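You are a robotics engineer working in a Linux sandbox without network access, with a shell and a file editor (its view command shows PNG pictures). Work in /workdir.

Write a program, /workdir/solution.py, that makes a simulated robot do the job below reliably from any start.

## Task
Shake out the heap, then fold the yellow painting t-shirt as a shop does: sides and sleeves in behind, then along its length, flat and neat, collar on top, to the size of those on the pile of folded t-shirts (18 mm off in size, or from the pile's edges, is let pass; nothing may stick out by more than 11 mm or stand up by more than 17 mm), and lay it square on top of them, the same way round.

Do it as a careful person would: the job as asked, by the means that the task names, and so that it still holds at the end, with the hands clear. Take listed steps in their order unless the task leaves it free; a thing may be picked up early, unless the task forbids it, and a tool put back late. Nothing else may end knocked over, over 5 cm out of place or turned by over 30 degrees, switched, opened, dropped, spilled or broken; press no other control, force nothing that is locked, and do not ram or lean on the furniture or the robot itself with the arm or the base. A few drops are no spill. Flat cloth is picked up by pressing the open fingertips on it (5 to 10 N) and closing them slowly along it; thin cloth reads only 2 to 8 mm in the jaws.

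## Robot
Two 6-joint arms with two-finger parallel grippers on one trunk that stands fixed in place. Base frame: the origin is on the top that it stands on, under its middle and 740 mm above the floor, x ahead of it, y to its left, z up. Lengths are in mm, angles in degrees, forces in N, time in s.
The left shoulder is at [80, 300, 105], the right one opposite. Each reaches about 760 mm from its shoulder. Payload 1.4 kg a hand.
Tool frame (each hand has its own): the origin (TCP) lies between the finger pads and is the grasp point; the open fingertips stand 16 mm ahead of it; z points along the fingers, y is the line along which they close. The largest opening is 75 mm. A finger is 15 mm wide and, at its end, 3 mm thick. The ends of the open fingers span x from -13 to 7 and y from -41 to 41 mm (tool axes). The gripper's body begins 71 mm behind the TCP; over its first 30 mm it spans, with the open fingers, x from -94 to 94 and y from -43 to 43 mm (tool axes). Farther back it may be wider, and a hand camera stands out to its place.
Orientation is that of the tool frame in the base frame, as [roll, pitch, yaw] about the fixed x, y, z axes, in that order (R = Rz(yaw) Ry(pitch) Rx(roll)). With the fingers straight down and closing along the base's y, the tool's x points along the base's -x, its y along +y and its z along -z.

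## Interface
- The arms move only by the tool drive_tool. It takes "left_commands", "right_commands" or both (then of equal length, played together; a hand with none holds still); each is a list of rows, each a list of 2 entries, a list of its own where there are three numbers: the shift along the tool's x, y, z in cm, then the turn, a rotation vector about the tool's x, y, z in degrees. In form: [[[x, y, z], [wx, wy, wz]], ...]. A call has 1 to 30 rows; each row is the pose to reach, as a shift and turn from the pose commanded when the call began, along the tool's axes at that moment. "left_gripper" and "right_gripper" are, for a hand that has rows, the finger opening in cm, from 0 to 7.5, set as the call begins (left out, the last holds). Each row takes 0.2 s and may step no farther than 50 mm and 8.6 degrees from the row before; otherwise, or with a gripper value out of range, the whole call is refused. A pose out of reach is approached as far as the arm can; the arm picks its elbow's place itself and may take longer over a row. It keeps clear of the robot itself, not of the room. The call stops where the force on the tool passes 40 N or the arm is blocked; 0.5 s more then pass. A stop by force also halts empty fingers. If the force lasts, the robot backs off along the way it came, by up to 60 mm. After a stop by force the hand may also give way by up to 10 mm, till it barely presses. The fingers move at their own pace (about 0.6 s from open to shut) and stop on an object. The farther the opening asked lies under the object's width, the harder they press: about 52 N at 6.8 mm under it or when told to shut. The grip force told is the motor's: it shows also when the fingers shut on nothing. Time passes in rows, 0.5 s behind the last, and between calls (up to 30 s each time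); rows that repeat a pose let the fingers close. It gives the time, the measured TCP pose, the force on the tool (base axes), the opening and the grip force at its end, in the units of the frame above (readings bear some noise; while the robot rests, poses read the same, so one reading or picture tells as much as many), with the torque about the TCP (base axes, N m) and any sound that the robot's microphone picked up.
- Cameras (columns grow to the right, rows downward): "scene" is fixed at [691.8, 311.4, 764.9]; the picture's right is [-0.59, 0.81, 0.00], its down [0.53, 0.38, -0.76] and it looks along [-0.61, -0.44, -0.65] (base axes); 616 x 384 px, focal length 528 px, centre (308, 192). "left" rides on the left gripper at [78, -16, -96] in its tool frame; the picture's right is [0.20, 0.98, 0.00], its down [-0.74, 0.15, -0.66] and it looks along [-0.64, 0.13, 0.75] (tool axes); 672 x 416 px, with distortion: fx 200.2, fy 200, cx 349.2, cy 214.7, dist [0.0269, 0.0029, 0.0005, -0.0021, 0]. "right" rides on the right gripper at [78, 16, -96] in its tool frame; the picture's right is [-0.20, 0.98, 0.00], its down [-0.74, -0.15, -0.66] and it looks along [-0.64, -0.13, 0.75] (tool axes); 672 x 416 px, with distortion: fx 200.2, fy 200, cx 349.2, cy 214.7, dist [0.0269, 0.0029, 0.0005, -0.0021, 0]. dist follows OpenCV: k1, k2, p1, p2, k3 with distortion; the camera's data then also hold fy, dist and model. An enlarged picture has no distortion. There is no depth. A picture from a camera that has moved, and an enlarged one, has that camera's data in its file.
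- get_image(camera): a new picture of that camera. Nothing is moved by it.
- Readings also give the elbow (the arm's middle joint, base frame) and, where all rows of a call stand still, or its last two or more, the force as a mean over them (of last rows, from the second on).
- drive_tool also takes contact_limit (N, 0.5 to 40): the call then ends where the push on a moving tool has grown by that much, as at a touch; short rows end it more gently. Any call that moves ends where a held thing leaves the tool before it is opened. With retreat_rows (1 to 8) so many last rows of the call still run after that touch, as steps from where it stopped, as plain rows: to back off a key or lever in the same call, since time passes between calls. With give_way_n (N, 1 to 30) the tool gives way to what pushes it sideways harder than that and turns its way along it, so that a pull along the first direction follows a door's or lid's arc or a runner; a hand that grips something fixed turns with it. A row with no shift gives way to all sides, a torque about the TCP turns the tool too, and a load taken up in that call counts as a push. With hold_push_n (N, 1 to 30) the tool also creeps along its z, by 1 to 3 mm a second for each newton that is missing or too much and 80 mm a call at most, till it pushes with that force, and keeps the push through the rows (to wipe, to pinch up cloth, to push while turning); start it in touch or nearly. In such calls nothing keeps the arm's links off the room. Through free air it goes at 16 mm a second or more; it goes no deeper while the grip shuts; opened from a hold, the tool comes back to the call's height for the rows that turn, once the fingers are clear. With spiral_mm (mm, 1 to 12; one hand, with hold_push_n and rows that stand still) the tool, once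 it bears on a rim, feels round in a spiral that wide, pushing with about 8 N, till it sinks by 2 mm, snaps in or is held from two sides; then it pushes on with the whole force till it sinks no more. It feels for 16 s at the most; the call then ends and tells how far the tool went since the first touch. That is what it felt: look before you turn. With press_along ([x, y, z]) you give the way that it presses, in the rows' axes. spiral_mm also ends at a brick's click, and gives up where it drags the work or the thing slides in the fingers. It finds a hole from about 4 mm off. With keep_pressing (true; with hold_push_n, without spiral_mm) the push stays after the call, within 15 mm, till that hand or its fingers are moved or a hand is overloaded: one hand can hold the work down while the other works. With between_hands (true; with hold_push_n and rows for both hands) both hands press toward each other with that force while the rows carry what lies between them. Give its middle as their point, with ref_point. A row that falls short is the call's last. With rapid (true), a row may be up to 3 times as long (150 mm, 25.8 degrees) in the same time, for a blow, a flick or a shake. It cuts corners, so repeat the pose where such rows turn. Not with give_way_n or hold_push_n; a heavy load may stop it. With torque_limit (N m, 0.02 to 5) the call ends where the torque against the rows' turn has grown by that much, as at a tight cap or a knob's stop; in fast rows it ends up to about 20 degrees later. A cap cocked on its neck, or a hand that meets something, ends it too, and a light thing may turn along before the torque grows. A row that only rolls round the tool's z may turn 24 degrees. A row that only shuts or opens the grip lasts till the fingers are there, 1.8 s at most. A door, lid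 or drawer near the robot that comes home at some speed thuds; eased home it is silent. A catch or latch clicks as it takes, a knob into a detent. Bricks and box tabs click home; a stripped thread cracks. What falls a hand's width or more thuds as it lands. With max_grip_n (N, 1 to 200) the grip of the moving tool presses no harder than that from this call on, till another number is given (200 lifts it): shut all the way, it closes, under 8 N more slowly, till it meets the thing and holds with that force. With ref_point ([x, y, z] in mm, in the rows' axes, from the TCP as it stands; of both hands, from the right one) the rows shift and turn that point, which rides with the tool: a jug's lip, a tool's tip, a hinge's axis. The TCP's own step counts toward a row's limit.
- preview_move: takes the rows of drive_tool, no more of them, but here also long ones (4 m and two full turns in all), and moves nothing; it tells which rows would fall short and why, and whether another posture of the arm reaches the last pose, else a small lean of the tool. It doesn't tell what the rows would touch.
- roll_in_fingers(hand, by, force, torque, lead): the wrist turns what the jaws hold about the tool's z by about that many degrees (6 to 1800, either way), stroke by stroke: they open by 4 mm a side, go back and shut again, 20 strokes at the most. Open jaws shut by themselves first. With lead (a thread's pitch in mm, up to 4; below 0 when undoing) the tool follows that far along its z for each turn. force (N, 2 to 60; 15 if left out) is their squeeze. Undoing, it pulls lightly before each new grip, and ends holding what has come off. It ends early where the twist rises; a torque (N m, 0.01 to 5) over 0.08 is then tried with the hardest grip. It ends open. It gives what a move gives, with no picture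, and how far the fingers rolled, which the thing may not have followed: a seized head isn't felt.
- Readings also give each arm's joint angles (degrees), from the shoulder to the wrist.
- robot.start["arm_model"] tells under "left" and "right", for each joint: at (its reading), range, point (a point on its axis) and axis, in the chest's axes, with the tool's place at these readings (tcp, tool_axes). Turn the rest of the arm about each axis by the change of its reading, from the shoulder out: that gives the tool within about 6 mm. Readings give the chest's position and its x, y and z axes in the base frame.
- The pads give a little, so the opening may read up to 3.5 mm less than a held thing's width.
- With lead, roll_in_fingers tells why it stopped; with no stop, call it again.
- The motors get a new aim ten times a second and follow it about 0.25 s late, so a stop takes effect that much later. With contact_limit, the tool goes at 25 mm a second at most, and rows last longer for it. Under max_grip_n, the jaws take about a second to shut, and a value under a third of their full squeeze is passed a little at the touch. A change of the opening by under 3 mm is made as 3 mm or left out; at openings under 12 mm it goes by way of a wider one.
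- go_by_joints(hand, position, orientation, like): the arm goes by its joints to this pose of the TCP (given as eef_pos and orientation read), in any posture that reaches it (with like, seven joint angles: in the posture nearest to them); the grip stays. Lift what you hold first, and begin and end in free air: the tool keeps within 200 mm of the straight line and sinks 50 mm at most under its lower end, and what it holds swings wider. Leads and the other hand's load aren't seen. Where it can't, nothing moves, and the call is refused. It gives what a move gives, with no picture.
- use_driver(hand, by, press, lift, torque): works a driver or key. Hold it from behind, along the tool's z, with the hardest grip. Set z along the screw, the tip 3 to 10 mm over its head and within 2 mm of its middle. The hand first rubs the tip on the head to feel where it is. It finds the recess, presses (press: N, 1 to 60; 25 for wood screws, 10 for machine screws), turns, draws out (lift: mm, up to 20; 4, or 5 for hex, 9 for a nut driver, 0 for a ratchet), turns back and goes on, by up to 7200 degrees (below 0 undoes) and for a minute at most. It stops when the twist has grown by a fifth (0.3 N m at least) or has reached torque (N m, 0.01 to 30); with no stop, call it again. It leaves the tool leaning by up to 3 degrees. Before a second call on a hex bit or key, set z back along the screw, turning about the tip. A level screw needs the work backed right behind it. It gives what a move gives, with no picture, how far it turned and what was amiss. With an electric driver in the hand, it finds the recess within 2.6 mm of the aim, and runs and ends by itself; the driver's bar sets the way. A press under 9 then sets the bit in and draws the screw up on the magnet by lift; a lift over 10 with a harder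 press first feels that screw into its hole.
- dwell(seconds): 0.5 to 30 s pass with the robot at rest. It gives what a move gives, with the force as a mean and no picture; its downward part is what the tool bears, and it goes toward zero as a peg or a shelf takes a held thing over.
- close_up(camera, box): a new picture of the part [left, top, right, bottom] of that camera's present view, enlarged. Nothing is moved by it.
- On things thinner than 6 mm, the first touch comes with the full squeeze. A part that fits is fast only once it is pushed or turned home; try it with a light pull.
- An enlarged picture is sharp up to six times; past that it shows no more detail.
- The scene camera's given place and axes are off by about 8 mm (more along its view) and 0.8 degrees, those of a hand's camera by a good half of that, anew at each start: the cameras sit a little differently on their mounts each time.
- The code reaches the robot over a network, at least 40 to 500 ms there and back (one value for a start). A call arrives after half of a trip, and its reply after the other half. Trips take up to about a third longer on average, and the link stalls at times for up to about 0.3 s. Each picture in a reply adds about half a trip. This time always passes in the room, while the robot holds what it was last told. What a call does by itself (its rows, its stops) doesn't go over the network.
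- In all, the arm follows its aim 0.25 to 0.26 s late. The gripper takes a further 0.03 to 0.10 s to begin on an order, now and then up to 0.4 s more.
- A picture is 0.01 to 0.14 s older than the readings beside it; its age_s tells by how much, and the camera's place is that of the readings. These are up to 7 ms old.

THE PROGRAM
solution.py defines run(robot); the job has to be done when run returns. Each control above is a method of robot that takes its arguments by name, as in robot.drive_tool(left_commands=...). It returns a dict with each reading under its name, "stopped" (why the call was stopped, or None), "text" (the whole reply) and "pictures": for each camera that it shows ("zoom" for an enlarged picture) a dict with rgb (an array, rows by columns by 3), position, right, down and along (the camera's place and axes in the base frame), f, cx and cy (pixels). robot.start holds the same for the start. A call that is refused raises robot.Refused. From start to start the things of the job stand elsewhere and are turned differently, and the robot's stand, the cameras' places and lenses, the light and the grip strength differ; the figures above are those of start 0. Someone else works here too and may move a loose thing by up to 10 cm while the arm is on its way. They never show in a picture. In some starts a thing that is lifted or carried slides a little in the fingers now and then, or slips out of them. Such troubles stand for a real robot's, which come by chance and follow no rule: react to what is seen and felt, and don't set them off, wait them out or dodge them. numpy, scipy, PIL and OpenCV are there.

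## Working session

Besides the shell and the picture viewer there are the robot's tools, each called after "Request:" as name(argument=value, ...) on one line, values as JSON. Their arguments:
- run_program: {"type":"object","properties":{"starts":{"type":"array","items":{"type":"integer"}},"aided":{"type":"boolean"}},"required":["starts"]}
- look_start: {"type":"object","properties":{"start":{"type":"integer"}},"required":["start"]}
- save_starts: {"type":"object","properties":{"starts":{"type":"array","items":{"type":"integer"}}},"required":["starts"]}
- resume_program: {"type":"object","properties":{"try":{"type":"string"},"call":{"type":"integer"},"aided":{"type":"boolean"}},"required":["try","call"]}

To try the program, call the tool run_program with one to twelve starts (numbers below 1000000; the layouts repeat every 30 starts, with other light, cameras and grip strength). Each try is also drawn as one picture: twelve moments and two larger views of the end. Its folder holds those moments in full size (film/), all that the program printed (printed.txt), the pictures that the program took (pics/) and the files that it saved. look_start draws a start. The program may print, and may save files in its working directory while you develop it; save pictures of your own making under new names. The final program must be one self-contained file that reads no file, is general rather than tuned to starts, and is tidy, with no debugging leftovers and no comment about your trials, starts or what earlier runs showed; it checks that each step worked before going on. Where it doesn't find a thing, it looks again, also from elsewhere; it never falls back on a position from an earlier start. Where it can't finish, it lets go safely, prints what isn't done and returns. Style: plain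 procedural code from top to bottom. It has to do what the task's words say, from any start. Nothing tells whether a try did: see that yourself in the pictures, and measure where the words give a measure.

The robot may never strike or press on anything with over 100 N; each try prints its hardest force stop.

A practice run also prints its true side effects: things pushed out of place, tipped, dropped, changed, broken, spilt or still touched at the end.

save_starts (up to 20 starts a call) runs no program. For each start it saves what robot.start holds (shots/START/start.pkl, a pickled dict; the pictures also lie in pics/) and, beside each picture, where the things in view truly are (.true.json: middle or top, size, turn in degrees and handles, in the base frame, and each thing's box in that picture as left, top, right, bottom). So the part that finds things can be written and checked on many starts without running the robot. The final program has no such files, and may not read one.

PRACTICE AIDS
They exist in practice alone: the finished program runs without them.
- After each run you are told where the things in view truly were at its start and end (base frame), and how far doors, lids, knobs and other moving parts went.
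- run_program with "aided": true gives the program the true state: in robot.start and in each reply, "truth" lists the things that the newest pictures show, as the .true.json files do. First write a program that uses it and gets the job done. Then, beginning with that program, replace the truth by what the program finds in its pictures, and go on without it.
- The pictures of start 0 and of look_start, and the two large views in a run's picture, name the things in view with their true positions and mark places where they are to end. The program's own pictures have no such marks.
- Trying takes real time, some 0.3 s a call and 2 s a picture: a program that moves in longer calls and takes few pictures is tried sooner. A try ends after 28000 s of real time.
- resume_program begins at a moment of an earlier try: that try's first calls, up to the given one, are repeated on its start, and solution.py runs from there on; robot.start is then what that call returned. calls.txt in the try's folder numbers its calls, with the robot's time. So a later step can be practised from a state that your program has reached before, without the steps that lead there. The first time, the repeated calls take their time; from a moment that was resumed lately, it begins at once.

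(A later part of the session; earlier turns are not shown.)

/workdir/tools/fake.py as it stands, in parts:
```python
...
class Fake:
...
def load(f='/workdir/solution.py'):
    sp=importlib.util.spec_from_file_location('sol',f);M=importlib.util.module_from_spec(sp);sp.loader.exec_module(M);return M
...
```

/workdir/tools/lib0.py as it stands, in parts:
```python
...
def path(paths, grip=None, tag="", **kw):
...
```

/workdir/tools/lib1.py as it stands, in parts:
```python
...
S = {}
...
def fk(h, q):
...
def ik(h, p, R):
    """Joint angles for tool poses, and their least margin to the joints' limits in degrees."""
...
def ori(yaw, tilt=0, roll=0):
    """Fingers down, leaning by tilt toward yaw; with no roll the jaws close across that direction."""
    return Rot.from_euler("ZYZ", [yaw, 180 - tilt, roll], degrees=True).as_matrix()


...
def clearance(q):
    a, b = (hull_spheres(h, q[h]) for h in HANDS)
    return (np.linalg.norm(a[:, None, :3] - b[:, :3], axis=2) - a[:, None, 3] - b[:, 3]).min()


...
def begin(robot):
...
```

```bash
cd /workdir && for r in 031 032 025; do for d in runs/${r}_start*; do grep -E "^flaws" $d/log.txt | awk -v d=$d '{print d, $0}' | sed -e 's#runs/##; s#_start#/#' | cut -c1-110; done; done
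```

```text
031/68 flaws [155 155 157 159] [ 1 31] x0 102 424 4.5 1 [ 1.6 -1.9 11.8  2.6  4.1  0.1]
031/69 flaws [147 148 156 165] [60 25] x0 93 419 5.3 -11 [ 2.2 -2.   0.9  3.   4.8  1.1]
031/69 flaws [169 176 175 175] [97 23] x0 127 445 0.0 -5 [0.4 0.  0.9 0.  0.  0.5]
031/70 flaws [163 167 170 171] [ 37 100] x0 120 466 0.1 6 [ 0.8 -0.5  0.6 -1.1  0.1  0.6]
031/76 flaws [181 190 190 186] [-3  1] x0 182 366 0.5 13 [-0.6  1.5 22.   1.9  0.5  1.3]
031/76 flaws [218 228 220 223] [0 1] x0 174 385 2.5 3 [-3.7  5.2 22.   1.   2.3  0.3]
031/76 flaws [157 159 163 162] [32 67] x0 104 441 1.3 12 [ 1.4 -1.3  0.7  1.3  1.2  1.2]
031/82 flaws [128 158 171 188] [32 18] x0 85 417 3.0 6 [ 3.8 -0.5  1.2  3.1  2.7  0.6]
031/82 flaws [159 148 144 159] [33 -4] x0 122 342 10.5 -11 [ 2.4 -1.7 22.   8.3  9.5  1.1]
031/82 flaws [174 175 174 173] [40 34] x0 139 429 0.9 -2 [ 0.1 -0.1  0.6  0.3  0.8  0.2]
031/83 flaws [160 167 168 168] [86 24] x0 126 429 2.2 -2 [ 1.1 -0.8  0.9  1.3  2.   0.2]
031/83 flaws [171 174 180 214] [64 32] x0 158 378 0.5 0 [0.2 0.4 0.7 2.8 0.5 0. ]
031/83 flaws [175 176 176 176] [53 39] x0 153 417 0.1 2 [-0.1  0.   0.6  0.2  0.1  0.2]
031/86 flaws [146 148 152 161] [59 26] x0 87 425 4.6 -1 [ 2.3 -2.4  0.8  2.6  4.2  0.1]
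031/86 flaws [172 173 171 168] [77 -3] x0 156 434 0.9 -11 [ 0.4 -0.2 22.  -1.4  0.8  1.1]
031/86 flaws [169 173 174 171] [76  4] x0 123 441 0.6 -7 [ 0.4 -0.1  4.5  0.6  0.5  0.7]
031/86 flaws [168 173 172 171] [77  5] x0 136 452 0.5 -9 [ 0.5 -0.2  3.8 -1.3  0.5  0.9]
031/87 flaws [163 167 169 198] [91 58] x0 94 419 0.9 -2 [ 0.9 -0.7  0.4  3.   0.9  0.2]
031/87 flaws [170 169 170 169] [46 83] x0 136 450 0.3 -1 [ 0.4 -0.6  0.5 -1.   0.3  0.1]
032/106 flaws [165 157 152 150] [ 0 -4] x0 105 426 6.3 3 [ 2.  -1.1  1.1  2.4  5.8  0.3]
032/106 flaws [150 147 150 147] [30 56] x0 111 441 3.9 5 [ 2.2 -2.5  0.   1.3  3.6  0.5]
032/106 flaws [169 170 168 168] [35 91] x0 140 441 0.1 3 [ 0.5 -0.6  0.  -0.7  0.1  0.3]
032/112 flaws [151 147 154 177] [68 39] x0 100 397 2.0 -3 [ 2.2 -2.2  0.   4.7  1.8  0.3]
032/112 flaws [165 169 168 165] [29 54] x0 152 414 0.2 1 [ 0.7 -0.7  0.   0.4  0.2  0.1]
032/116 flaws [150 145 147 143] [-4 -5] x0 102 391 6.4 -4 [ 2.6 -2.5  1.1  5.1  5.8  0.4]
032/116 flaws [160 159 163 162] [1 0] x0 105 430 5.2 1 [ 1.2 -1.3  1.1  2.1  4.7  0.1]
032/116 flaws [171 171 166 162] [-7 -4] x0 132 427 4.7 -2 [ 1.  -0.5  1.1  1.   4.3  0.2]
032/116 flaws [173 161 150 141] [-19 -19] x0 132 420 8.8 -2 [ 2.7 -0.3  1.1  1.5  8.   0.2]
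032/116 flaws [158 157 148 143] [-12 -13] x0 94 405 6.4 -2 [ 2.6 -1.8  1.1  4.   5.8  0.2]
032/116 flaws [145 150 147 143] [-4 -5] x0 125 424 7.6 2 [ 2.6 -2.6  1.1  1.8  6.9  0.2]
032/117 flaws [163 162 166 164] [44 19] x0 126 448 1.3 0 [ 1.  -1.   1.1 -0.1  1.2  0. ]
032/117 flaws [167 169 172 169] [66 28] x0 136 438 0.0 -1 [ 0.6 -0.4  0.  -0.2  0.   0.1]
032/60 flaws [153 159 162 167] [63 86] x0 118 414 3.9 15 [ 1.7 -1.3  0.   3.1  3.5  1.5]
032/60 flaws [153 157 153 153] [ 5 63] x0 77 439 4.1 4 [ 1.7 -1.8  1.1  1.4  3.7  0.4]
032/61 flaws [140 143 147 155] [41 36] x0 94 407 6.8 -5 [ 2.8 -2.9  0.   3.9  6.1  0.5]
032/61 flaws [164 163 164 161] [47 74] x0 141 441 0.2 2 [ 1.1 -1.2  0.  -0.8  0.2  0.2]
032/61 flaws [169 168 170 169] [46 65] x0 136 443 0.1 1 [ 0.5 -0.6  0.  -0.5  0.1  0.1]
032/62 flaws [156 154 155 162] [55 25] x0 99 425 3.5 0 [ 1.7 -2.   0.   2.5  3.2  0. ]
032/62 flaws [167 170 174 174] [51 25] x0 122 455 0.0 0 [ 0.6 -0.2  0.  -0.3  0.   0. ]
032/62 flaws [165 164 163 163] [70 49] x0 115 441 0.2 -1 [ 0.9 -1.1  0.   1.2  0.2  0.1]
032/62 flaws [166 167 169 168] [50 43] x0 138 435 0.0 -4 [ 0.6 -0.6  0.  -0.1  0.   0.4]
032/63 flaws [157 157 160 160] [62 24] x0 80 417 4.2 -6 [ 1.4 -1.5  0.   3.1  3.8  0.6]
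032/63 flaws [168 173 171 168] [55 26] x0 137 433 0.3 -3 [ 0.5 -0.3  0.   0.2  0.3  0.3]
032/63 flaws [148 148 159 162] [49 19] x0 94 427 3.8 -9 [ 2.1 -1.7  1.1  2.4  3.5  0.9]
032/63 flaws [172 175 176 175] [38 41] x0 116 440 0.0 6 [0.2 0.  0.  1.2 0.  0.6]
032/64 flaws [156 151 144 143] [-6 27] x0 170 410 0.8 6 [ 2.6 -1.9  1.1 -0.6  0.7  0.6]
032/64 flaws [171 170 169 166] [-4  1] x0 146 449 1.4 1 [ 0.7 -0.5  1.1 -1.7  1.3  0.1]
032/64 flaws [161 166 167 165] [64 40] x0 130 455 0.3 -5 [ 1.  -0.8  0.  -1.   0.2  0.5]
032/66 flaws [163 164 194 213] [111  51] x0 108 405 3.1 -10 [0.9 1.8 0.  4.1 2.8 1. ]
032/66 flaws [173 179 180 178] [96 71] x0 144 427 0.0 -2 [0.1 0.4 0.  0.1 0.  0.2]
032/67 flaws [176 175 177 174] [41 45] x0 117 455 1.4 -3 [-0.   0.1  0.  -0.   1.2  0.3]
032/67 flaws [178 181 181 181] [69 96] x0 154 433 0.3 3 [-0.4  0.5  0.  -1.2  0.3  0.3]
032/98 flaws [138 149 155 161] [ 5 34] x0 107 396 2.9 8 [ 3.  -2.   1.1  4.8  2.6  0.8]
032/98 flaws [139 148 150 165] [30 41] x0 108 401 5.3 -2 [ 2.9 -2.5  0.   4.4  4.8  0.2]
032/98 flaws [165 165 168 167] [49 30] x0 124 440 1.2 0 [ 0.7 -0.8  0.   0.6  1.1  0. ]
025/48 flaws [160 161 164 171] [75 47] x0 92 422 1.8 2 [ 1.2 -1.2  0.5  2.8  1.6  0.2]
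025/48 flaws [175 174 174 175] [62 40] x0 132 438 0.2 -3 [-0.  -0.   0.5  0.2  0.2  0.3]
025/49 flaws [178 189 182 176] [-9 -2] x0 179 382 1.0 -8 [-0.2  1.3 22.   0.9  0.9  0.8]
025/49 flaws [145 147 154 157] [30 56] x0 102 418 4.2 5 [ 2.3 -2.1  0.7  3.1  3.9  0.5]
025/49 flaws [167 170 172 171] [62 51] x0 136 452 0.0 5 [ 0.5 -0.4  0.4 -1.2  0.   0.5]
025/50 flaws [150 160 160 168] [48 29] x0 135 412 2.2 -3 [ 2.  -1.6  0.7  1.9  2.   0.3]
025/50 flaws [172 172 175 173] [32 46] x0 162 415 0.0 6 [ 0.2 -0.1  0.7 -0.4  0.   0.6]
025/51 flaws [152 150 155 160] [82 31] x0 104 409 3.7 0 [ 1.9 -2.1  0.7  3.7  3.4  0. ]
025/51 flaws [169 172 175 176] [83 22] x0 139 444 0.0 -10 [ 0.3 -0.   1.  -0.9  0.   1. ]
025/53 flaws [154 163 166 177] [77 22] x0 124 413 2.0 -7 [ 1.6 -0.9  1.   2.7  1.8  0.7]
025/53 flaws [175 176 176 173] [30 34] x0 158 415 0.2 2 [ 0.1  0.   0.7 -0.1  0.2  0.2]
025/54 flaws [167 167 168 173] [52 33] x0 116 409 2.2 2 [ 0.6 -0.8  0.7  3.6  2.   0.2]
025/54 flaws [171 171 176 175] [61 39] x0 138 443 0.0 -1 [ 0.2  0.   0.6 -0.7  0.   0.1]
025/55 flaws [157 153 156 177] [64 46] x0 149 410 3.7 1 [ 1.7 -1.9  0.5  1.   3.3  0.1]
025/56 flaws [164 166 162 160] [57 38] x0 140 437 0.9 -1 [ 1.2 -1.   0.6 -0.4  0.8  0.1]
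025/57 flaws [155 154 148 162] [67 34] x0 103 400 3.0 -8 [ 2.1 -2.1  0.6  4.5  2.7  0.8]
025/57 flaws [170 168 170 170] [50 51] x0 128 452 0.3 0 [ 0.5 -0.6  0.4 -0.6  0.3  0. ]
025/58 flaws [138 143 160 176] [70 36] x0 93 408 5.0 -4 [ 3.  -1.5  0.6  3.9  4.5  0.4]
025/58 flaws [163 179 179 176] [31 23] x0 138 435 0.1 1 [ 0.9  0.3  0.9 -0.1  0.1  0.1]
025/59 flaws [155 152 162 188] [89 40] x0 86 425 2.7 -3 [ 1.8 -1.4  0.5  2.5  2.4  0.3]
025/59 flaws [171 171 174 174] [27 41] x0 138 438 0.2 5 [ 0.2 -0.1  0.8 -0.3  0.1  0.5]
```

```bash
cd /workdir && cat tools/fake.py | head -70; cat > /tmp/c1.py <<'E'
import sys,os,numpy as np
sys.path.insert(0,'/workdir/tools');import fake
os.makedirs('/tmp/f_start0',exist_ok=True);os.chdir('/tmp/f_start0')
M=fake.load();F=fake.Fake(M,0);M.begin(F)
m=M.S['arm']['left'];print(m['wrist'].round(1),m['lengths'],m['point'].round(),m['axis'].round(2),m['range'])
for l,r,yl,yr in (((254,120,97),(236,-170,92),-94,86),((201,146,96),(177,-145,96),-94,86),((268,106,106),(251,-156,107),-93,87)):
    q={h:M.ik(h,np.array(p,float),M.ori(y))[0] for h,p,y in (('left',l,yl),('right',r,yr))}
    print({h:v.round() for h,v in q.items()},M.clearance(q))
    for h in M.HANDS:
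        p,R,ax,pts=M.fk(h,q[h]);print(h,pts[2:].round().tolist(),(p+R@m['wrist']).round())
E
python3 /tmp/c1.py; ls runs/032_start60 | head -40; head -c 1500 runs/032_start60/calls.txt
```

```text
"""Kinematic stand-in for the robot, only to catch slips in the code before a real try."""
import pickle,numpy as np,sys,importlib.util,os
from scipy.spatial.transform import Rotation as Rot
class Refused(Exception):pass
class Fake:
    Refused=Refused
    def __init__(s,M,n):
        s.M=M;s.k=0;s.pk=[];s.start=pickle.load(open(f'/workdir/shots/{n}/start.pkl','rb'));s.r=dict(s.start)
        import json;s.start['truth']=s.r['truth']=json.load(open(f'/workdir/shots/{n}/pics/000_scene.true.json'))['things']
        s.c={h:(np.array(s.r[h+'_eef_pos']),Rot.from_euler('xyz',s.r[h+'_orientation'],degrees=True).as_matrix()) for h in('left','right')}
    def drive_tool(s,**k):
        s.r=dict(s.r);lim=3 if k.get('rapid') else 1;n=0
        for h in('left','right'):
            rows=k.get(h+'_commands')
            if rows is None: continue
            assert 1<=len(rows)<=30;n=len(rows)
            p0,R0=s.c[h];pp,RR=p0,R0
            for d,w in rows:
                p=p0+R0@np.array(d)*10;R=R0@Rot.from_rotvec(w,degrees=True).as_matrix()
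                if np.linalg.norm(p-pp)>50*lim or np.degrees(Rot.from_matrix(RR.T@R).magnitude())>8.6*lim: raise Refused('step %s %.1f %.1f'%(h,np.linalg.norm(p-pp),np.degrees(Rot.from_matrix(RR.T@R).magnitude())))
                pp,RR=p,R;q,miss=s.M.ik(h,p,R);miss=3-miss
                if miss>3: print('   reach',h,p.round(),round(miss),q.round())
            s.c[h]=(pp,RR);pp=pp.copy();pp[1]-=(8*(1 if h=='left' else -1) if abs(pp[1]+40)>175 and s.r[h+'_opening']<10 and pp[2]>300 else 0);s.r[h+'_eef_pos']=pp.tolist();s.r[h+'_orientation']=Rot.from_matrix(RR).as_euler('xyz',degrees=True).tolist();s.r[h+'_joint angles']=np.insert(q,2,0).tolist()
            if h+'_gripper' in k: s.r[h+'_opening']=max(4,k[h+'_gripper']*10)
        s.r['clock']+=n*.2+.8
        return s.r
    def get_image(s,camera):
        if s.pk:
            pics,T=pickle.load(open(s.pk[min(s.k//2,len(s.pk)-1)],'rb'))[:2];s.k+=1;s.r['truth']=T;s.pic=pics[camera=='right']
        return dict(s.r,pictures={camera:s.start['pictures'][camera]})
    def close_up(s,camera,box): return dict(s.r,pictures={'zoom':s.start['pictures'][camera]})
    def dwell(s,seconds): return s.r
def load(f='/workdir/solution.py'):
    sp=importlib.util.spec_from_file_location('sol',f);M=importlib.util.module_from_spec(sp);sp.loader.exec_module(M);return M
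if __name__=='__main__':
    for n in sys.argv[1:]:
        os.makedirs(f'/tmp/f_start{n}',exist_ok=True);os.chdir(f'/tmp/f_start{n}');os.system('rm -f *')
        M=load();F=Fake(M,int(n)%30);
        if os.environ.get('PK'):
            import glob;files=sorted(f for f in glob.glob(os.environ['PK']+'/*.pkl') if 'zoom' not in f)
            def photo(h): F.pk=files;F.get_image(h);M.S['last']['truth']=F.r['truth'];return F.pic
            M.photo=photo
        M.run(F);print(n,'clock',F.r['clock'])
[ -44.    -0.  -166.3] [252.2213512  264.0441251   73.94700749] [[ 60. 300.  64.]
 [ 80. 300. 105.]
 [192. 299. 344.]
 [442. 298. 374.]
 [481. 298. 300.]
 [442. 298. 264.]] [[ 0.  0. -1.]
 [ 0.  1.  0.]
 [ 0.  1.  0.]
 [ 0.  1.  0.]
 [ 1. -0. -0.]
 [ 0.  0.  1.]] [[-148.  173.]
 [ -88.  118.]
 [   2.  175.]
 [ -88.   88.]
 [   2.  178.]
 [-118.  118.]]
{'left': array([ 50.,   5., 106.,  69.,  90., -44.]), 'right': array([ 44.,  -4., 116.,  68.,  90., -42.])} 98.61354989723449
left [[88.0, 267.0, 368.0], [251.0, 76.0, 337.0], [276.0, 46.0, 263.0], [251.0, 76.0, 228.0]] [251.  76. 263.]
right [[60.0, -300.0, 368.0], [239.0, -126.0, 332.0], [267.0, -99.0, 258.0], [239.0, -126.0, 223.0]] [ 239. -126.  258.]
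{'left': array([ 55.,  -6., 117.,  69.,  90., -39.]), 'right': array([ 59.,  -8., 119.,  69.,  90., -27.])} 99.98836998006098
left [[55.0, 307.0, 367.0], [198.0, 102.0, 336.0], [220.0, 70.0, 262.0], [198.0, 102.0, 227.0]] [198. 102. 262.]
right [[51.0, -316.0, 366.0], [180.0, -101.0, 336.0], [201.0, -67.0, 262.0], [180.0, -101.0, 227.0]] [ 180. -101.  262.]
{'left': array([ 49.,   9.,  99.,  72.,  90., -44.]), 'right': array([ 44.,  -0., 109.,  71.,  90., -43.])} 70.5542432725583
left [[101.0, 252.0, 366.0], [266.0, 62.0, 346.0], [291.0, 32.0, 272.0], [266.0, 62.0, 237.0]] [266.  62. 272.]
right [[73.0, -287.0, 369.0], [253.0, -112.0, 347.0], [282.0, -85.0, 273.0], [253.0, -112.0, 238.0]] [ 253. -112.  273.]
01_pile.pkl
02_heap.pkl
02_heap.png
03_one.pkl
03_one.png
04_corners.pkl
04_corners.png
05_in.pkl
05_in.png
06_corners.pkl
06_corners.png
07_in.pkl
07_in.png
08_in.pkl
08_in.png
09_side.pkl
09_side.png
10_in.pkl
10_in.png
11_top.pkl
11_top.png
12_top.pkl
12_top.png
13_top.pkl
13_top.png
14_dropped.pkl
14_dropped.png
15_corners.pkl
15_corners.png
16_corners.pkl
16_corners.png
17_corners.pkl
17_corners.png
18_in.pkl
18_in.png
19_top.pkl
19_top.png
20_top.pkl
20_top.png
calls.txt
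1 2.2 s drive_tool
2 2.7 s get_image
3 3.5 s get_image
4 6.1 s drive_tool
5 6.6 s get_image
6 7.4 s get_image
7 10.2 s drive_tool
8 10.7 s get_image
9 11.4 s get_image
10 14.2 s drive_tool
11 16.4 s drive_tool
12 16.9 s get_image
13 19.3 s drive_tool
14 19.8 s get_image
15 22.7 s drive_tool
16 23.2 s get_image
17 23.9 s get_image
18 26.6 s drive_tool
19 29.4 s drive_tool
20 31.2 s drive_tool
21 33.6 s drive_tool
22 37.4 s drive_tool
23 40.1 s drive_tool
24 44.1 s drive_tool
25 45.5 s drive_tool
26 46.9 s drive_tool
27 49.7 s drive_tool
28 50.1 s get_image
29 50.9 s get_image
30 53.6 s drive_tool
31 55.4 s drive_tool
32 57.6 s drive_tool
33 59.0 s drive_tool
34 61.8 s drive_tool
35 63.2 s drive_tool
36 64.7 s drive_tool
37 66.0 s drive_tool
38 68.7 s drive_tool
39 72.7 s drive_tool
40 73.9 s drive_tool
41 75.3 s drive_tool
42 76.7 s drive_tool
43 79.1 s drive_tool
44 79.6 s get_image
45 80.3 s get_image
46 84.3 s drive_tool
47 86.1 s drive_tool
48 88.1 s drive_tool
49 89.5 s drive_tool
50 92.4 s drive_tool
51 93.8 s drive_tool
52 95.2 s drive_tool
53 96.6 s drive_tool
54 98.6 s drive_tool
55 101.2 s drive_tool
56 106.3 s drive_tool
57 108.1 s drive_tool
58 109.5 s drive_tool
59 110.9 s drive_tool
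60 113.7 s drive_tool
61 114.2 s get_image
62 114.9 s get_image
63 118.3 s drive_tool
64 122.1 s drive_tool
65 123.9 s drive_tool
66 125.9 s drive_tool
67 127.3 s drive_tool
68 130.9 s drive_tool
69 132.3 s drive_tool
70 133.8 s drive_tool
71 135.2 s drive_tool
72 136.8 s drive_tool
7
```

```bash
cd /workdir && grep -B1 -H -E "NOTE.*(leant|would meet|touch|knock|struck|hit)" runs/03[12]_start*/log.txt runs/025_start*/log.txt | grep -v "^--" | sed -e 's#runs/##; s#/log.txt##; s#_start#/#' | cut -c1-215
```

```text
031/69-over t=175.0/1361 | l [199 132  93] e[ 2  3 -2]/3 tilt3 F[ 2 -2  1] o35.8 g0 | r [ 193 -146   92] e[ 0 -1 -1]/0 tilt2 F[1 2 0] o36.2 g0 c85 
031/69:     NOTE left hand out of reach, approached as far as the arm can: row 12 (row 12: the arm would meet the other arm; short by 3.0 mm and 3.0 degrees)
032/106-up t=239.4/1285 | l [301  98 115] e[ 68   4 275]/51 tilt3 F[-4  3 -2] o1.6 g55 | r [ 251 -149   82] e[118  -1 308]/48 tilt1 F[-2 -1  0] o2.7 g56 c58 
032/106:     NOTE right hand out of reach, approached as far as the arm can: row 1 (row 1: the arm would meet the other arm; short by 40.0 mm and 1.0 degrees)
032/116-down t=472.3/2928 | l [118  98  24] e[-3  8  0]/1 tilt1 F[ 1 -3  3] o1.8 g60 | r [ 136 -128   26] e[-21  -7  -2]/2 tilt3 F[0 3 0] o2.8 g58 c73 
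032/116:     NOTE right hand out of reach, approached as far as the arm can: row 4 (row 4: the arm would meet the other arm; short by 19.0 mm and 0.0 degrees)
032/116-up t=489.1/2996 | l [226  82 137] e[144   5 253]/49 tilt2 F[-2  2 -2] o4.0 g53 | r [ 205 -126  120] e[165  -9 271]/60 tilt1 F[-1 -2 -1] o3.0 g60 c65 
032/116:     NOTE right hand out of reach, approached as far as the arm can: row 3 (row 3: the arm would meet the other arm; short by 25.0 mm and 6.0 degrees)
032/116-down t=502.8/3124 | l [161 105  24] e[-46   7   0]/1 tilt1 F[ 2 -5  2] o3.8 g52 | r [ 144 -134   24] e[-29  -8   0]/10 tilt3 F[2 4 2] o2.8 g61 c72 
032/116:     NOTE left hand out of reach, approached as far as the arm can: row 3 (row 3: the arm would meet the other arm; short by 19.0 mm and 0.0 degrees)
032/60-over t=338.9/1907 | l [254 120  97] e[ 4 -8 -6]/3 tilt5 F[1 4 1] o36.4 g0 | r [ 236 -170   92] e[ 4  9 -1]/2 tilt5 F[ 0 -7 -1] o35.8 g0 c76 
032/60:     NOTE the left forearm leant on something, up to 10 N
032/60-press t=340.2/1909 | l [249 126  98] e[  9 -14 -83]/4 tilt7 F[0 1 0] o36.4 g0 | r [ 237 -167   78] e[  3   6 -63]/1 tilt5 F[ 0  0 -1] o35.8 g0 c75 STOP stopped in row 2 (right hand): the arm was blocked; the 
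032/60:     NOTE left hand out of reach, approached as far as the arm can: row 1 (row 1: the arm would meet the other arm; short by 43.0 mm and 0.0 degrees) the right forearm leant on something, up to 15 N stopped i
032/60-over t=353.9/1922 | l [268 106 106] e[ -4   2 -15]/16 tilt3 F[1 1 0] o36.0 g0 | r [ 251 -156  107] e[ -5  -5 -16]/15 tilt5 F[ 0  0 -1] o36.2 g0 c83 STOP stopped in row 13 (left hand): the arm was blocked (arm
032/60:     NOTE the left forearm leant on something, up to 6 N stopped in row 13 (left hand): the arm was blocked (arm near the other arm); the commanded pose is now the measured one
032/60-over t=365.2/1933 | l [269 112  93] e[ 2 -4 -2]/1 tilt4 F[0 5 1] o36.0 g0 | r [ 251 -166   95] e[ 3  5 -4]/2 tilt5 F[ 2 -5 -1] o36.0 g0 c71 
032/60:     NOTE the left forearm leant on something, up to 10 N
032/60-press t=366.4/1935 | l [265 114  87] e[  6  -6 -72]/2 tilt6 F[-2  2 -1] o36.0 g0 | r [ 260 -157   53] e[ -6  -5 -38]/2 tilt3 F[ 1 -2  2] o36.0 g0 c68 
032/60:     NOTE left hand out of reach, approached as far as the arm can: row 1 (row 1: the arm would meet the other arm; short by 39.0 mm and 0.0 degrees) the right forearm leant on something, up to 10 N
032/60-shut t=368.4/1936 | l [264 115  87] e[0 0 0]/0 tilt6 F[-2  1  0] o0.0 g14 | r [ 260 -158   51] e[0 1 2]/0 tilt3 F[ 1 -4  0] o0.0 g23 c68 
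032/60:     NOTE the right forearm leant on something, up to 6 N
032/60-open t=369.8/1937 | l [265 114  86] e[0 0 0]/0 tilt6 F[ 1 -1 -1] o36.0 g0 | r [ 260 -158   51] e[0 1 1]/0 tilt3 F[ 1 -3  0] o36.0 g0 c69 
032/60:     NOTE the right forearm leant on something, up to 6 N
032/60-off t=371.2/1939 | l [269 109 155] e[-5  6  2]/2 tilt3 F[ 0  0 -2] o36.0 g0 | r [ 259 -158  118] e[1 0 3]/1 tilt4 F[-2 -2 -2] o36.0 g0 c80 
032/60:     NOTE the right forearm leant on something, up to 5 N
032/60-over t=531.2/2989 | l [201 146  96] e[ 0  1 -5]/3 tilt4 F[-1  4 -2] o35.8 g0 | r [ 177 -145   96] e[ 2  1 -5]/2 tilt5 F[2 2 0] o36.0 g0 c86 STOP stopped in row 13 (right hand): the arm was blocked (forearm on
032/60:     NOTE the left forearm leant on something, up to 11 N stopped in row 13 (right hand): the arm was blocked (forearm on the other arm); the commanded pose is now the measured one
032/60-press t=544.5/3008 | l [208 148  21] e[ 1 -2 -6]/1 tilt4 F[ 0  0 19] o35.9 g0 | r [ 187 -146   19] e[ 0  1 -4]/1 tilt4 F[ 0  1 13] o36.1 g0 c81 
032/60:     NOTE the right forearm leant on something, up to 6 N
032/60-shut t=546.7/3027 | l [215 150  21] e[-6 -4 -6]/3 tilt5 F[ 2 -2 18] o3.9 g52 | r [ 186 -148   19] e[ 2  3 -4]/1 tilt5 F[-1  1 12] o3.4 g52 c82 
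032/60:     NOTE the right forearm leant on something, up to 6 N
032/60-lift t=548.1/3040 | l [209 145  77] e[ 0  1 -1]/1 tilt4 F[ 1  0 -2] o3.7 g53 | r [ 185 -148   77] e[ 2  4 -1]/1 tilt5 F[-2  0 -2] o3.4 g52 c83 
032/60:     NOTE the right forearm leant on something, up to 4 N
032/60-up t=549.4/3051 | l [237 132 107] e[132 -14 283]/51 tilt3 F[-2  3 -2] o3.7 g52 | r [ 201 -145   91] e[168 -21 299]/51 tilt4 F[-2 -1 -1] o3.4 g52 c73 
032/60:     NOTE right hand out of reach, approached as far as the arm can: row 1 (row 1: the arm would meet the other arm; short by 26.0 mm and 1.0 degrees) the left forearm leant on something, up to 5 N
032/62-up t=175.3/985 | l [370 114 388] e[ 0 -1  3]/1 tilt48 F[-3  2 -5] o3.2 g43 | r [ 368 -162  388] e[1 1 2]/1 tilt47 F[-2 -2 -5] o2.7 g50 c165 
032/62:     NOTE the left forearm leant on something, up to 4 N
032/63-up t=540.0/3146 | l [221 134  86] e[150 -24 305]/44 tilt4 F[0 1 0] o4.3 g55 | r [ 234 -134  104] e[135 -23 286]/47 tilt1 F[-1 -2 -2] o3.2 g55 c79 
032/63:     NOTE left hand out of reach, approached as far as the arm can: row 1 (row 1: the arm would meet the other arm; short by 27.0 mm and 0.0 degrees)
032/64-down t=482.3/2576 | l [152  97  31] e[-37  -2  -7]/3 tilt6 F[-5  3  5] o2.8 g53 | r [ 160 -148   25] e[-44  -3  -1]/19 tilt0 F[ 7 -7  0] o2.9 g59 c82 
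032/64:     NOTE right hand out of reach, approached as far as the arm can: row 6 (row 6: the arm would meet the other arm; short by 3.0 mm and 3.0 degrees) the right forearm leant on something, up to 31 N hardest p
032/64-open t=483.6/2588 | l [154 102  30] e[-1 -4  1]/2 tilt6 F[-6  4  2] o35.8 g0 | r [ 160 -153   25] e[-1  5  0]/2 tilt2 F[ 8 -5  0] o35.8 g0 c80 
032/64:     NOTE the right forearm leant on something, up to 24 N hardest press of base, trunk or arm so far: 31 N
032/64-off t=484.7/2597 | l [157 101  95] e[-3  2  5]/2 tilt4 F[-1  1 -2] o35.8 g0 | r [ 161 -156   94] e[-1  2  0]/2 tilt2 F[ 1  0 -1] o35.9 g0 c88 
032/64:     NOTE the left forearm leant on something, up to 12 N hardest press of base, trunk or arm so far: 31 N
032/64-up t=502.0/2707 | l [235  87 146] e[135 -16 243]/48 tilt13 F[-1  1 -2] o2.8 g58 | r [345 -62 155] e[ 24 -58 235]/57 tilt7 F[-2 -1 -2] o2.9 g58 c28 
032/64:     NOTE left hand out of reach, approached as far as the arm can: row 6 (row 6: the arm would meet the other arm; short by 18.0 mm and 4.0 degrees) hardest press of base, trunk or arm so far: 31 N
032/64-down t=579.7/3149 | l [164  93  34] e[-49   6 -10]/2 tilt3 F[ 0 -2  0] o2.7 g48 | r [ 170 -149   27] e[-55  -6  -3]/8 tilt2 F[0 0 2] o2.2 g59 c69 
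032/64:     NOTE left hand out of reach, approached as far as the arm can: row 2 (row 2: the arm would meet the other arm; short by 11.0 mm and 0.0 degrees) hardest press of base, trunk or arm so far: 31 N
032/98-lay t=111.4/653 | l [202  89  82] e[-52  13 -16]/4 tilt2 F[ 3 -2  0] o3.1 g57 | r [ 185 -121   79] e[-35 -11 -13]/3 tilt1 F[-1  1  0] o2.4 g57 c56 STOP stopped in row 20 (left hand): the arm was blocked; the 
032/98:     NOTE left hand out of reach, approached as far as the arm can: row 20 (row 20: the arm would meet the other arm; short by 43.0 mm and 0.0 degrees) the right forearm leant on something, up to 24 N stopped
032/98-down t=112.5/661 | l [191  94  57] e[-76   8 -33]/4 tilt2 F[ 9 -2 -1] o3.1 g56 | r [ 179 -127   56] e[-64  -6 -32]/3 tilt1 F[-3  3  2] o2.4 g56 c62 
032/98:     NOTE left hand out of reach, approached as far as the arm can: row 1 (row 1: the arm would meet the other arm; short by 4.0 mm and 0.0 degrees) the right forearm leant on something, up to 12 N
032/98-open t=113.7/669 | l [187 102  58] e[ 3 -7 -1]/2 tilt3 F[5 1 0] o36.1 g0 | r [ 178 -133   56] e[ 1  6 -1]/2 tilt2 F[-4  1  2] o36.4 g0 c64 
032/98:     NOTE the right forearm leant on something, up to 11 N
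032/98-off t=114.9/677 | l [184 108 129] e[ 4 -6 -1]/3 tilt4 F[ 1  0 -3] o36.1 g0 | r [ 177 -138  126] e[0 5 0]/2 tilt2 F[-3  0 -1] o36.4 g0 c70 
032/98:     NOTE the right forearm leant on something, up to 8 N
032/98-down t=144.9/870 | l [116 102  26] e[-2  2 -2]/2 tilt3 F[6 2 7] o3.1 g57 | r [ 112 -133   26] e[ 3 -1 -2]/2 tilt2 F[ 0 -2  2] o1.9 g41 c92 
032/98:     NOTE the right forearm leant on something, up to 17 N
032/98-open t=146.2/882 | l [114 105  26] e[ 1 -1 -2]/1 tilt4 F[1 2 3] o35.9 g0 | r [ 113 -137   25] e[ 2  3 -1]/1 tilt3 F[ 0 -2  1] o35.9 g0 c90 
032/98:     NOTE the right forearm leant on something, up to 15 N
032/98-off t=147.4/891 | l [113 106  95] e[ 0 -1  0]/1 tilt4 F[ 0  1 -3] o36.1 g0 | r [ 113 -136   94] e[ 0 -1  2]/0 tilt2 F[ 0  0 -1] o35.9 g0 c93 
032/98:     NOTE the right forearm leant on something, up to 6 N
032/98-down t=225.1/1261 | l [132 106  28] e[-17   3  -4]/3 tilt4 F[-1  0  3] o3.0 g57 | r [ 126 -137   28] e[-11  -3  -4]/3 tilt3 F[-1 -1  3] o2.3 g47 c89 STOP stopped in row 4 (right hand): the arm was blocked (fo
032/98:     NOTE left hand out of reach, approached as far as the arm can: row 4 (row 4: the arm would meet the other arm; short by 15.0 mm and 0.0 degrees) the right forearm leant on something, up to 33 N stopped i
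032/98-open t=226.4/1275 | l [132 107  28] e[0 0 0]/0 tilt4 F[0 0 2] o35.9 g0 | r [ 127 -138   27] e[-1  1  0]/1 tilt3 F[-1 -2  2] o36.3 g0 c88 
032/98:     NOTE the left forearm leant on something, up to 8 N
032/98-off t=227.8/1285 | l [132 111  97] e[ 0 -4  1]/1 tilt4 F[-2  4 -2] o36.0 g0 | r [ 126 -141   96] e[1 3 2]/1 tilt3 F[ 0 -1  0] o36.3 g0 c89 
032/98:     NOTE the right forearm leant on something, up to 4 N
032/98-up t=304.7/1700 | l [264 132 113] e[105 -18 276]/53 tilt5 F[-2  5 -3] o3.0 g45 | r [ 259 -146  100] e[110 -17 290]/48 tilt3 F[-2 -3  0] o3.1 g57 c67 
032/98:     NOTE right hand out of reach, approached as far as the arm can: row 1 (row 1: the arm would meet the other arm; short by 17.0 mm and 0.0 degrees) the left forearm leant on something, up to 10 N
032/98-stretch t=307.3/1721 | l [368 130 390] e[1 4 0]/2 tilt49 F[-1  0 -4] o3.0 g44 | r [ 368 -177  390] e[ 1 -5  1]/2 tilt47 F[-3  1 -6] o3.0 g57 c185 
032/98:     NOTE the right forearm leant on something, up to 6 N
032/98-off t=322.2/1851 | l [145 133  89] e[-3 -1  2]/1 tilt4 F[-2  3  0] o35.9 g0 | r [ 134 -172   93] e[1 5 0]/2 tilt4 F[ 2 -4 -2] o35.8 g0 c90 
032/98:     NOTE the right forearm leant on something, up to 15 N
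032/98-look t=325.7/1853 | l [336 161 427] e[ 0 -1 -1]/2 tilt58 F[-1 -1 -2] o74.9 g0 | r [ 349 -161  394] e[0 0 0]/1 tilt51 F[-1  1 -3] o74.8 g0 c260 
032/98:     NOTE the right forearm leant on something, up to 7 N
025/54-over t=228.8/1932 | l [206 131  98] e[-1 -1 -7]/6 tilt3 F[1 0 0] o36.1 g0 | r [ 180 -130   92] e[ 0 -1 -1]/0 tilt3 F[2 2 0] o35.7 g0 c83 
025/54:     NOTE left hand out of reach, approached as far as the arm can: row 14 (row 14: the arm would meet the other arm; short by 6.0 mm and 6.0 degrees)
025/54-over t=238.5/1947 | l [214 126 100] e[-5  0 -8]/13 tilt5 F[0 0 0] o36.1 g0 | r [ 186 -127   90] e[-1 -1  1]/0 tilt3 F[ 0 -2 -1] o35.7 g0 c77 
025/54:     NOTE left hand out of reach, approached as far as the arm can: row 14 (row 14: the arm would meet the other arm; short by 11.0 mm and 13.0 degrees)
```

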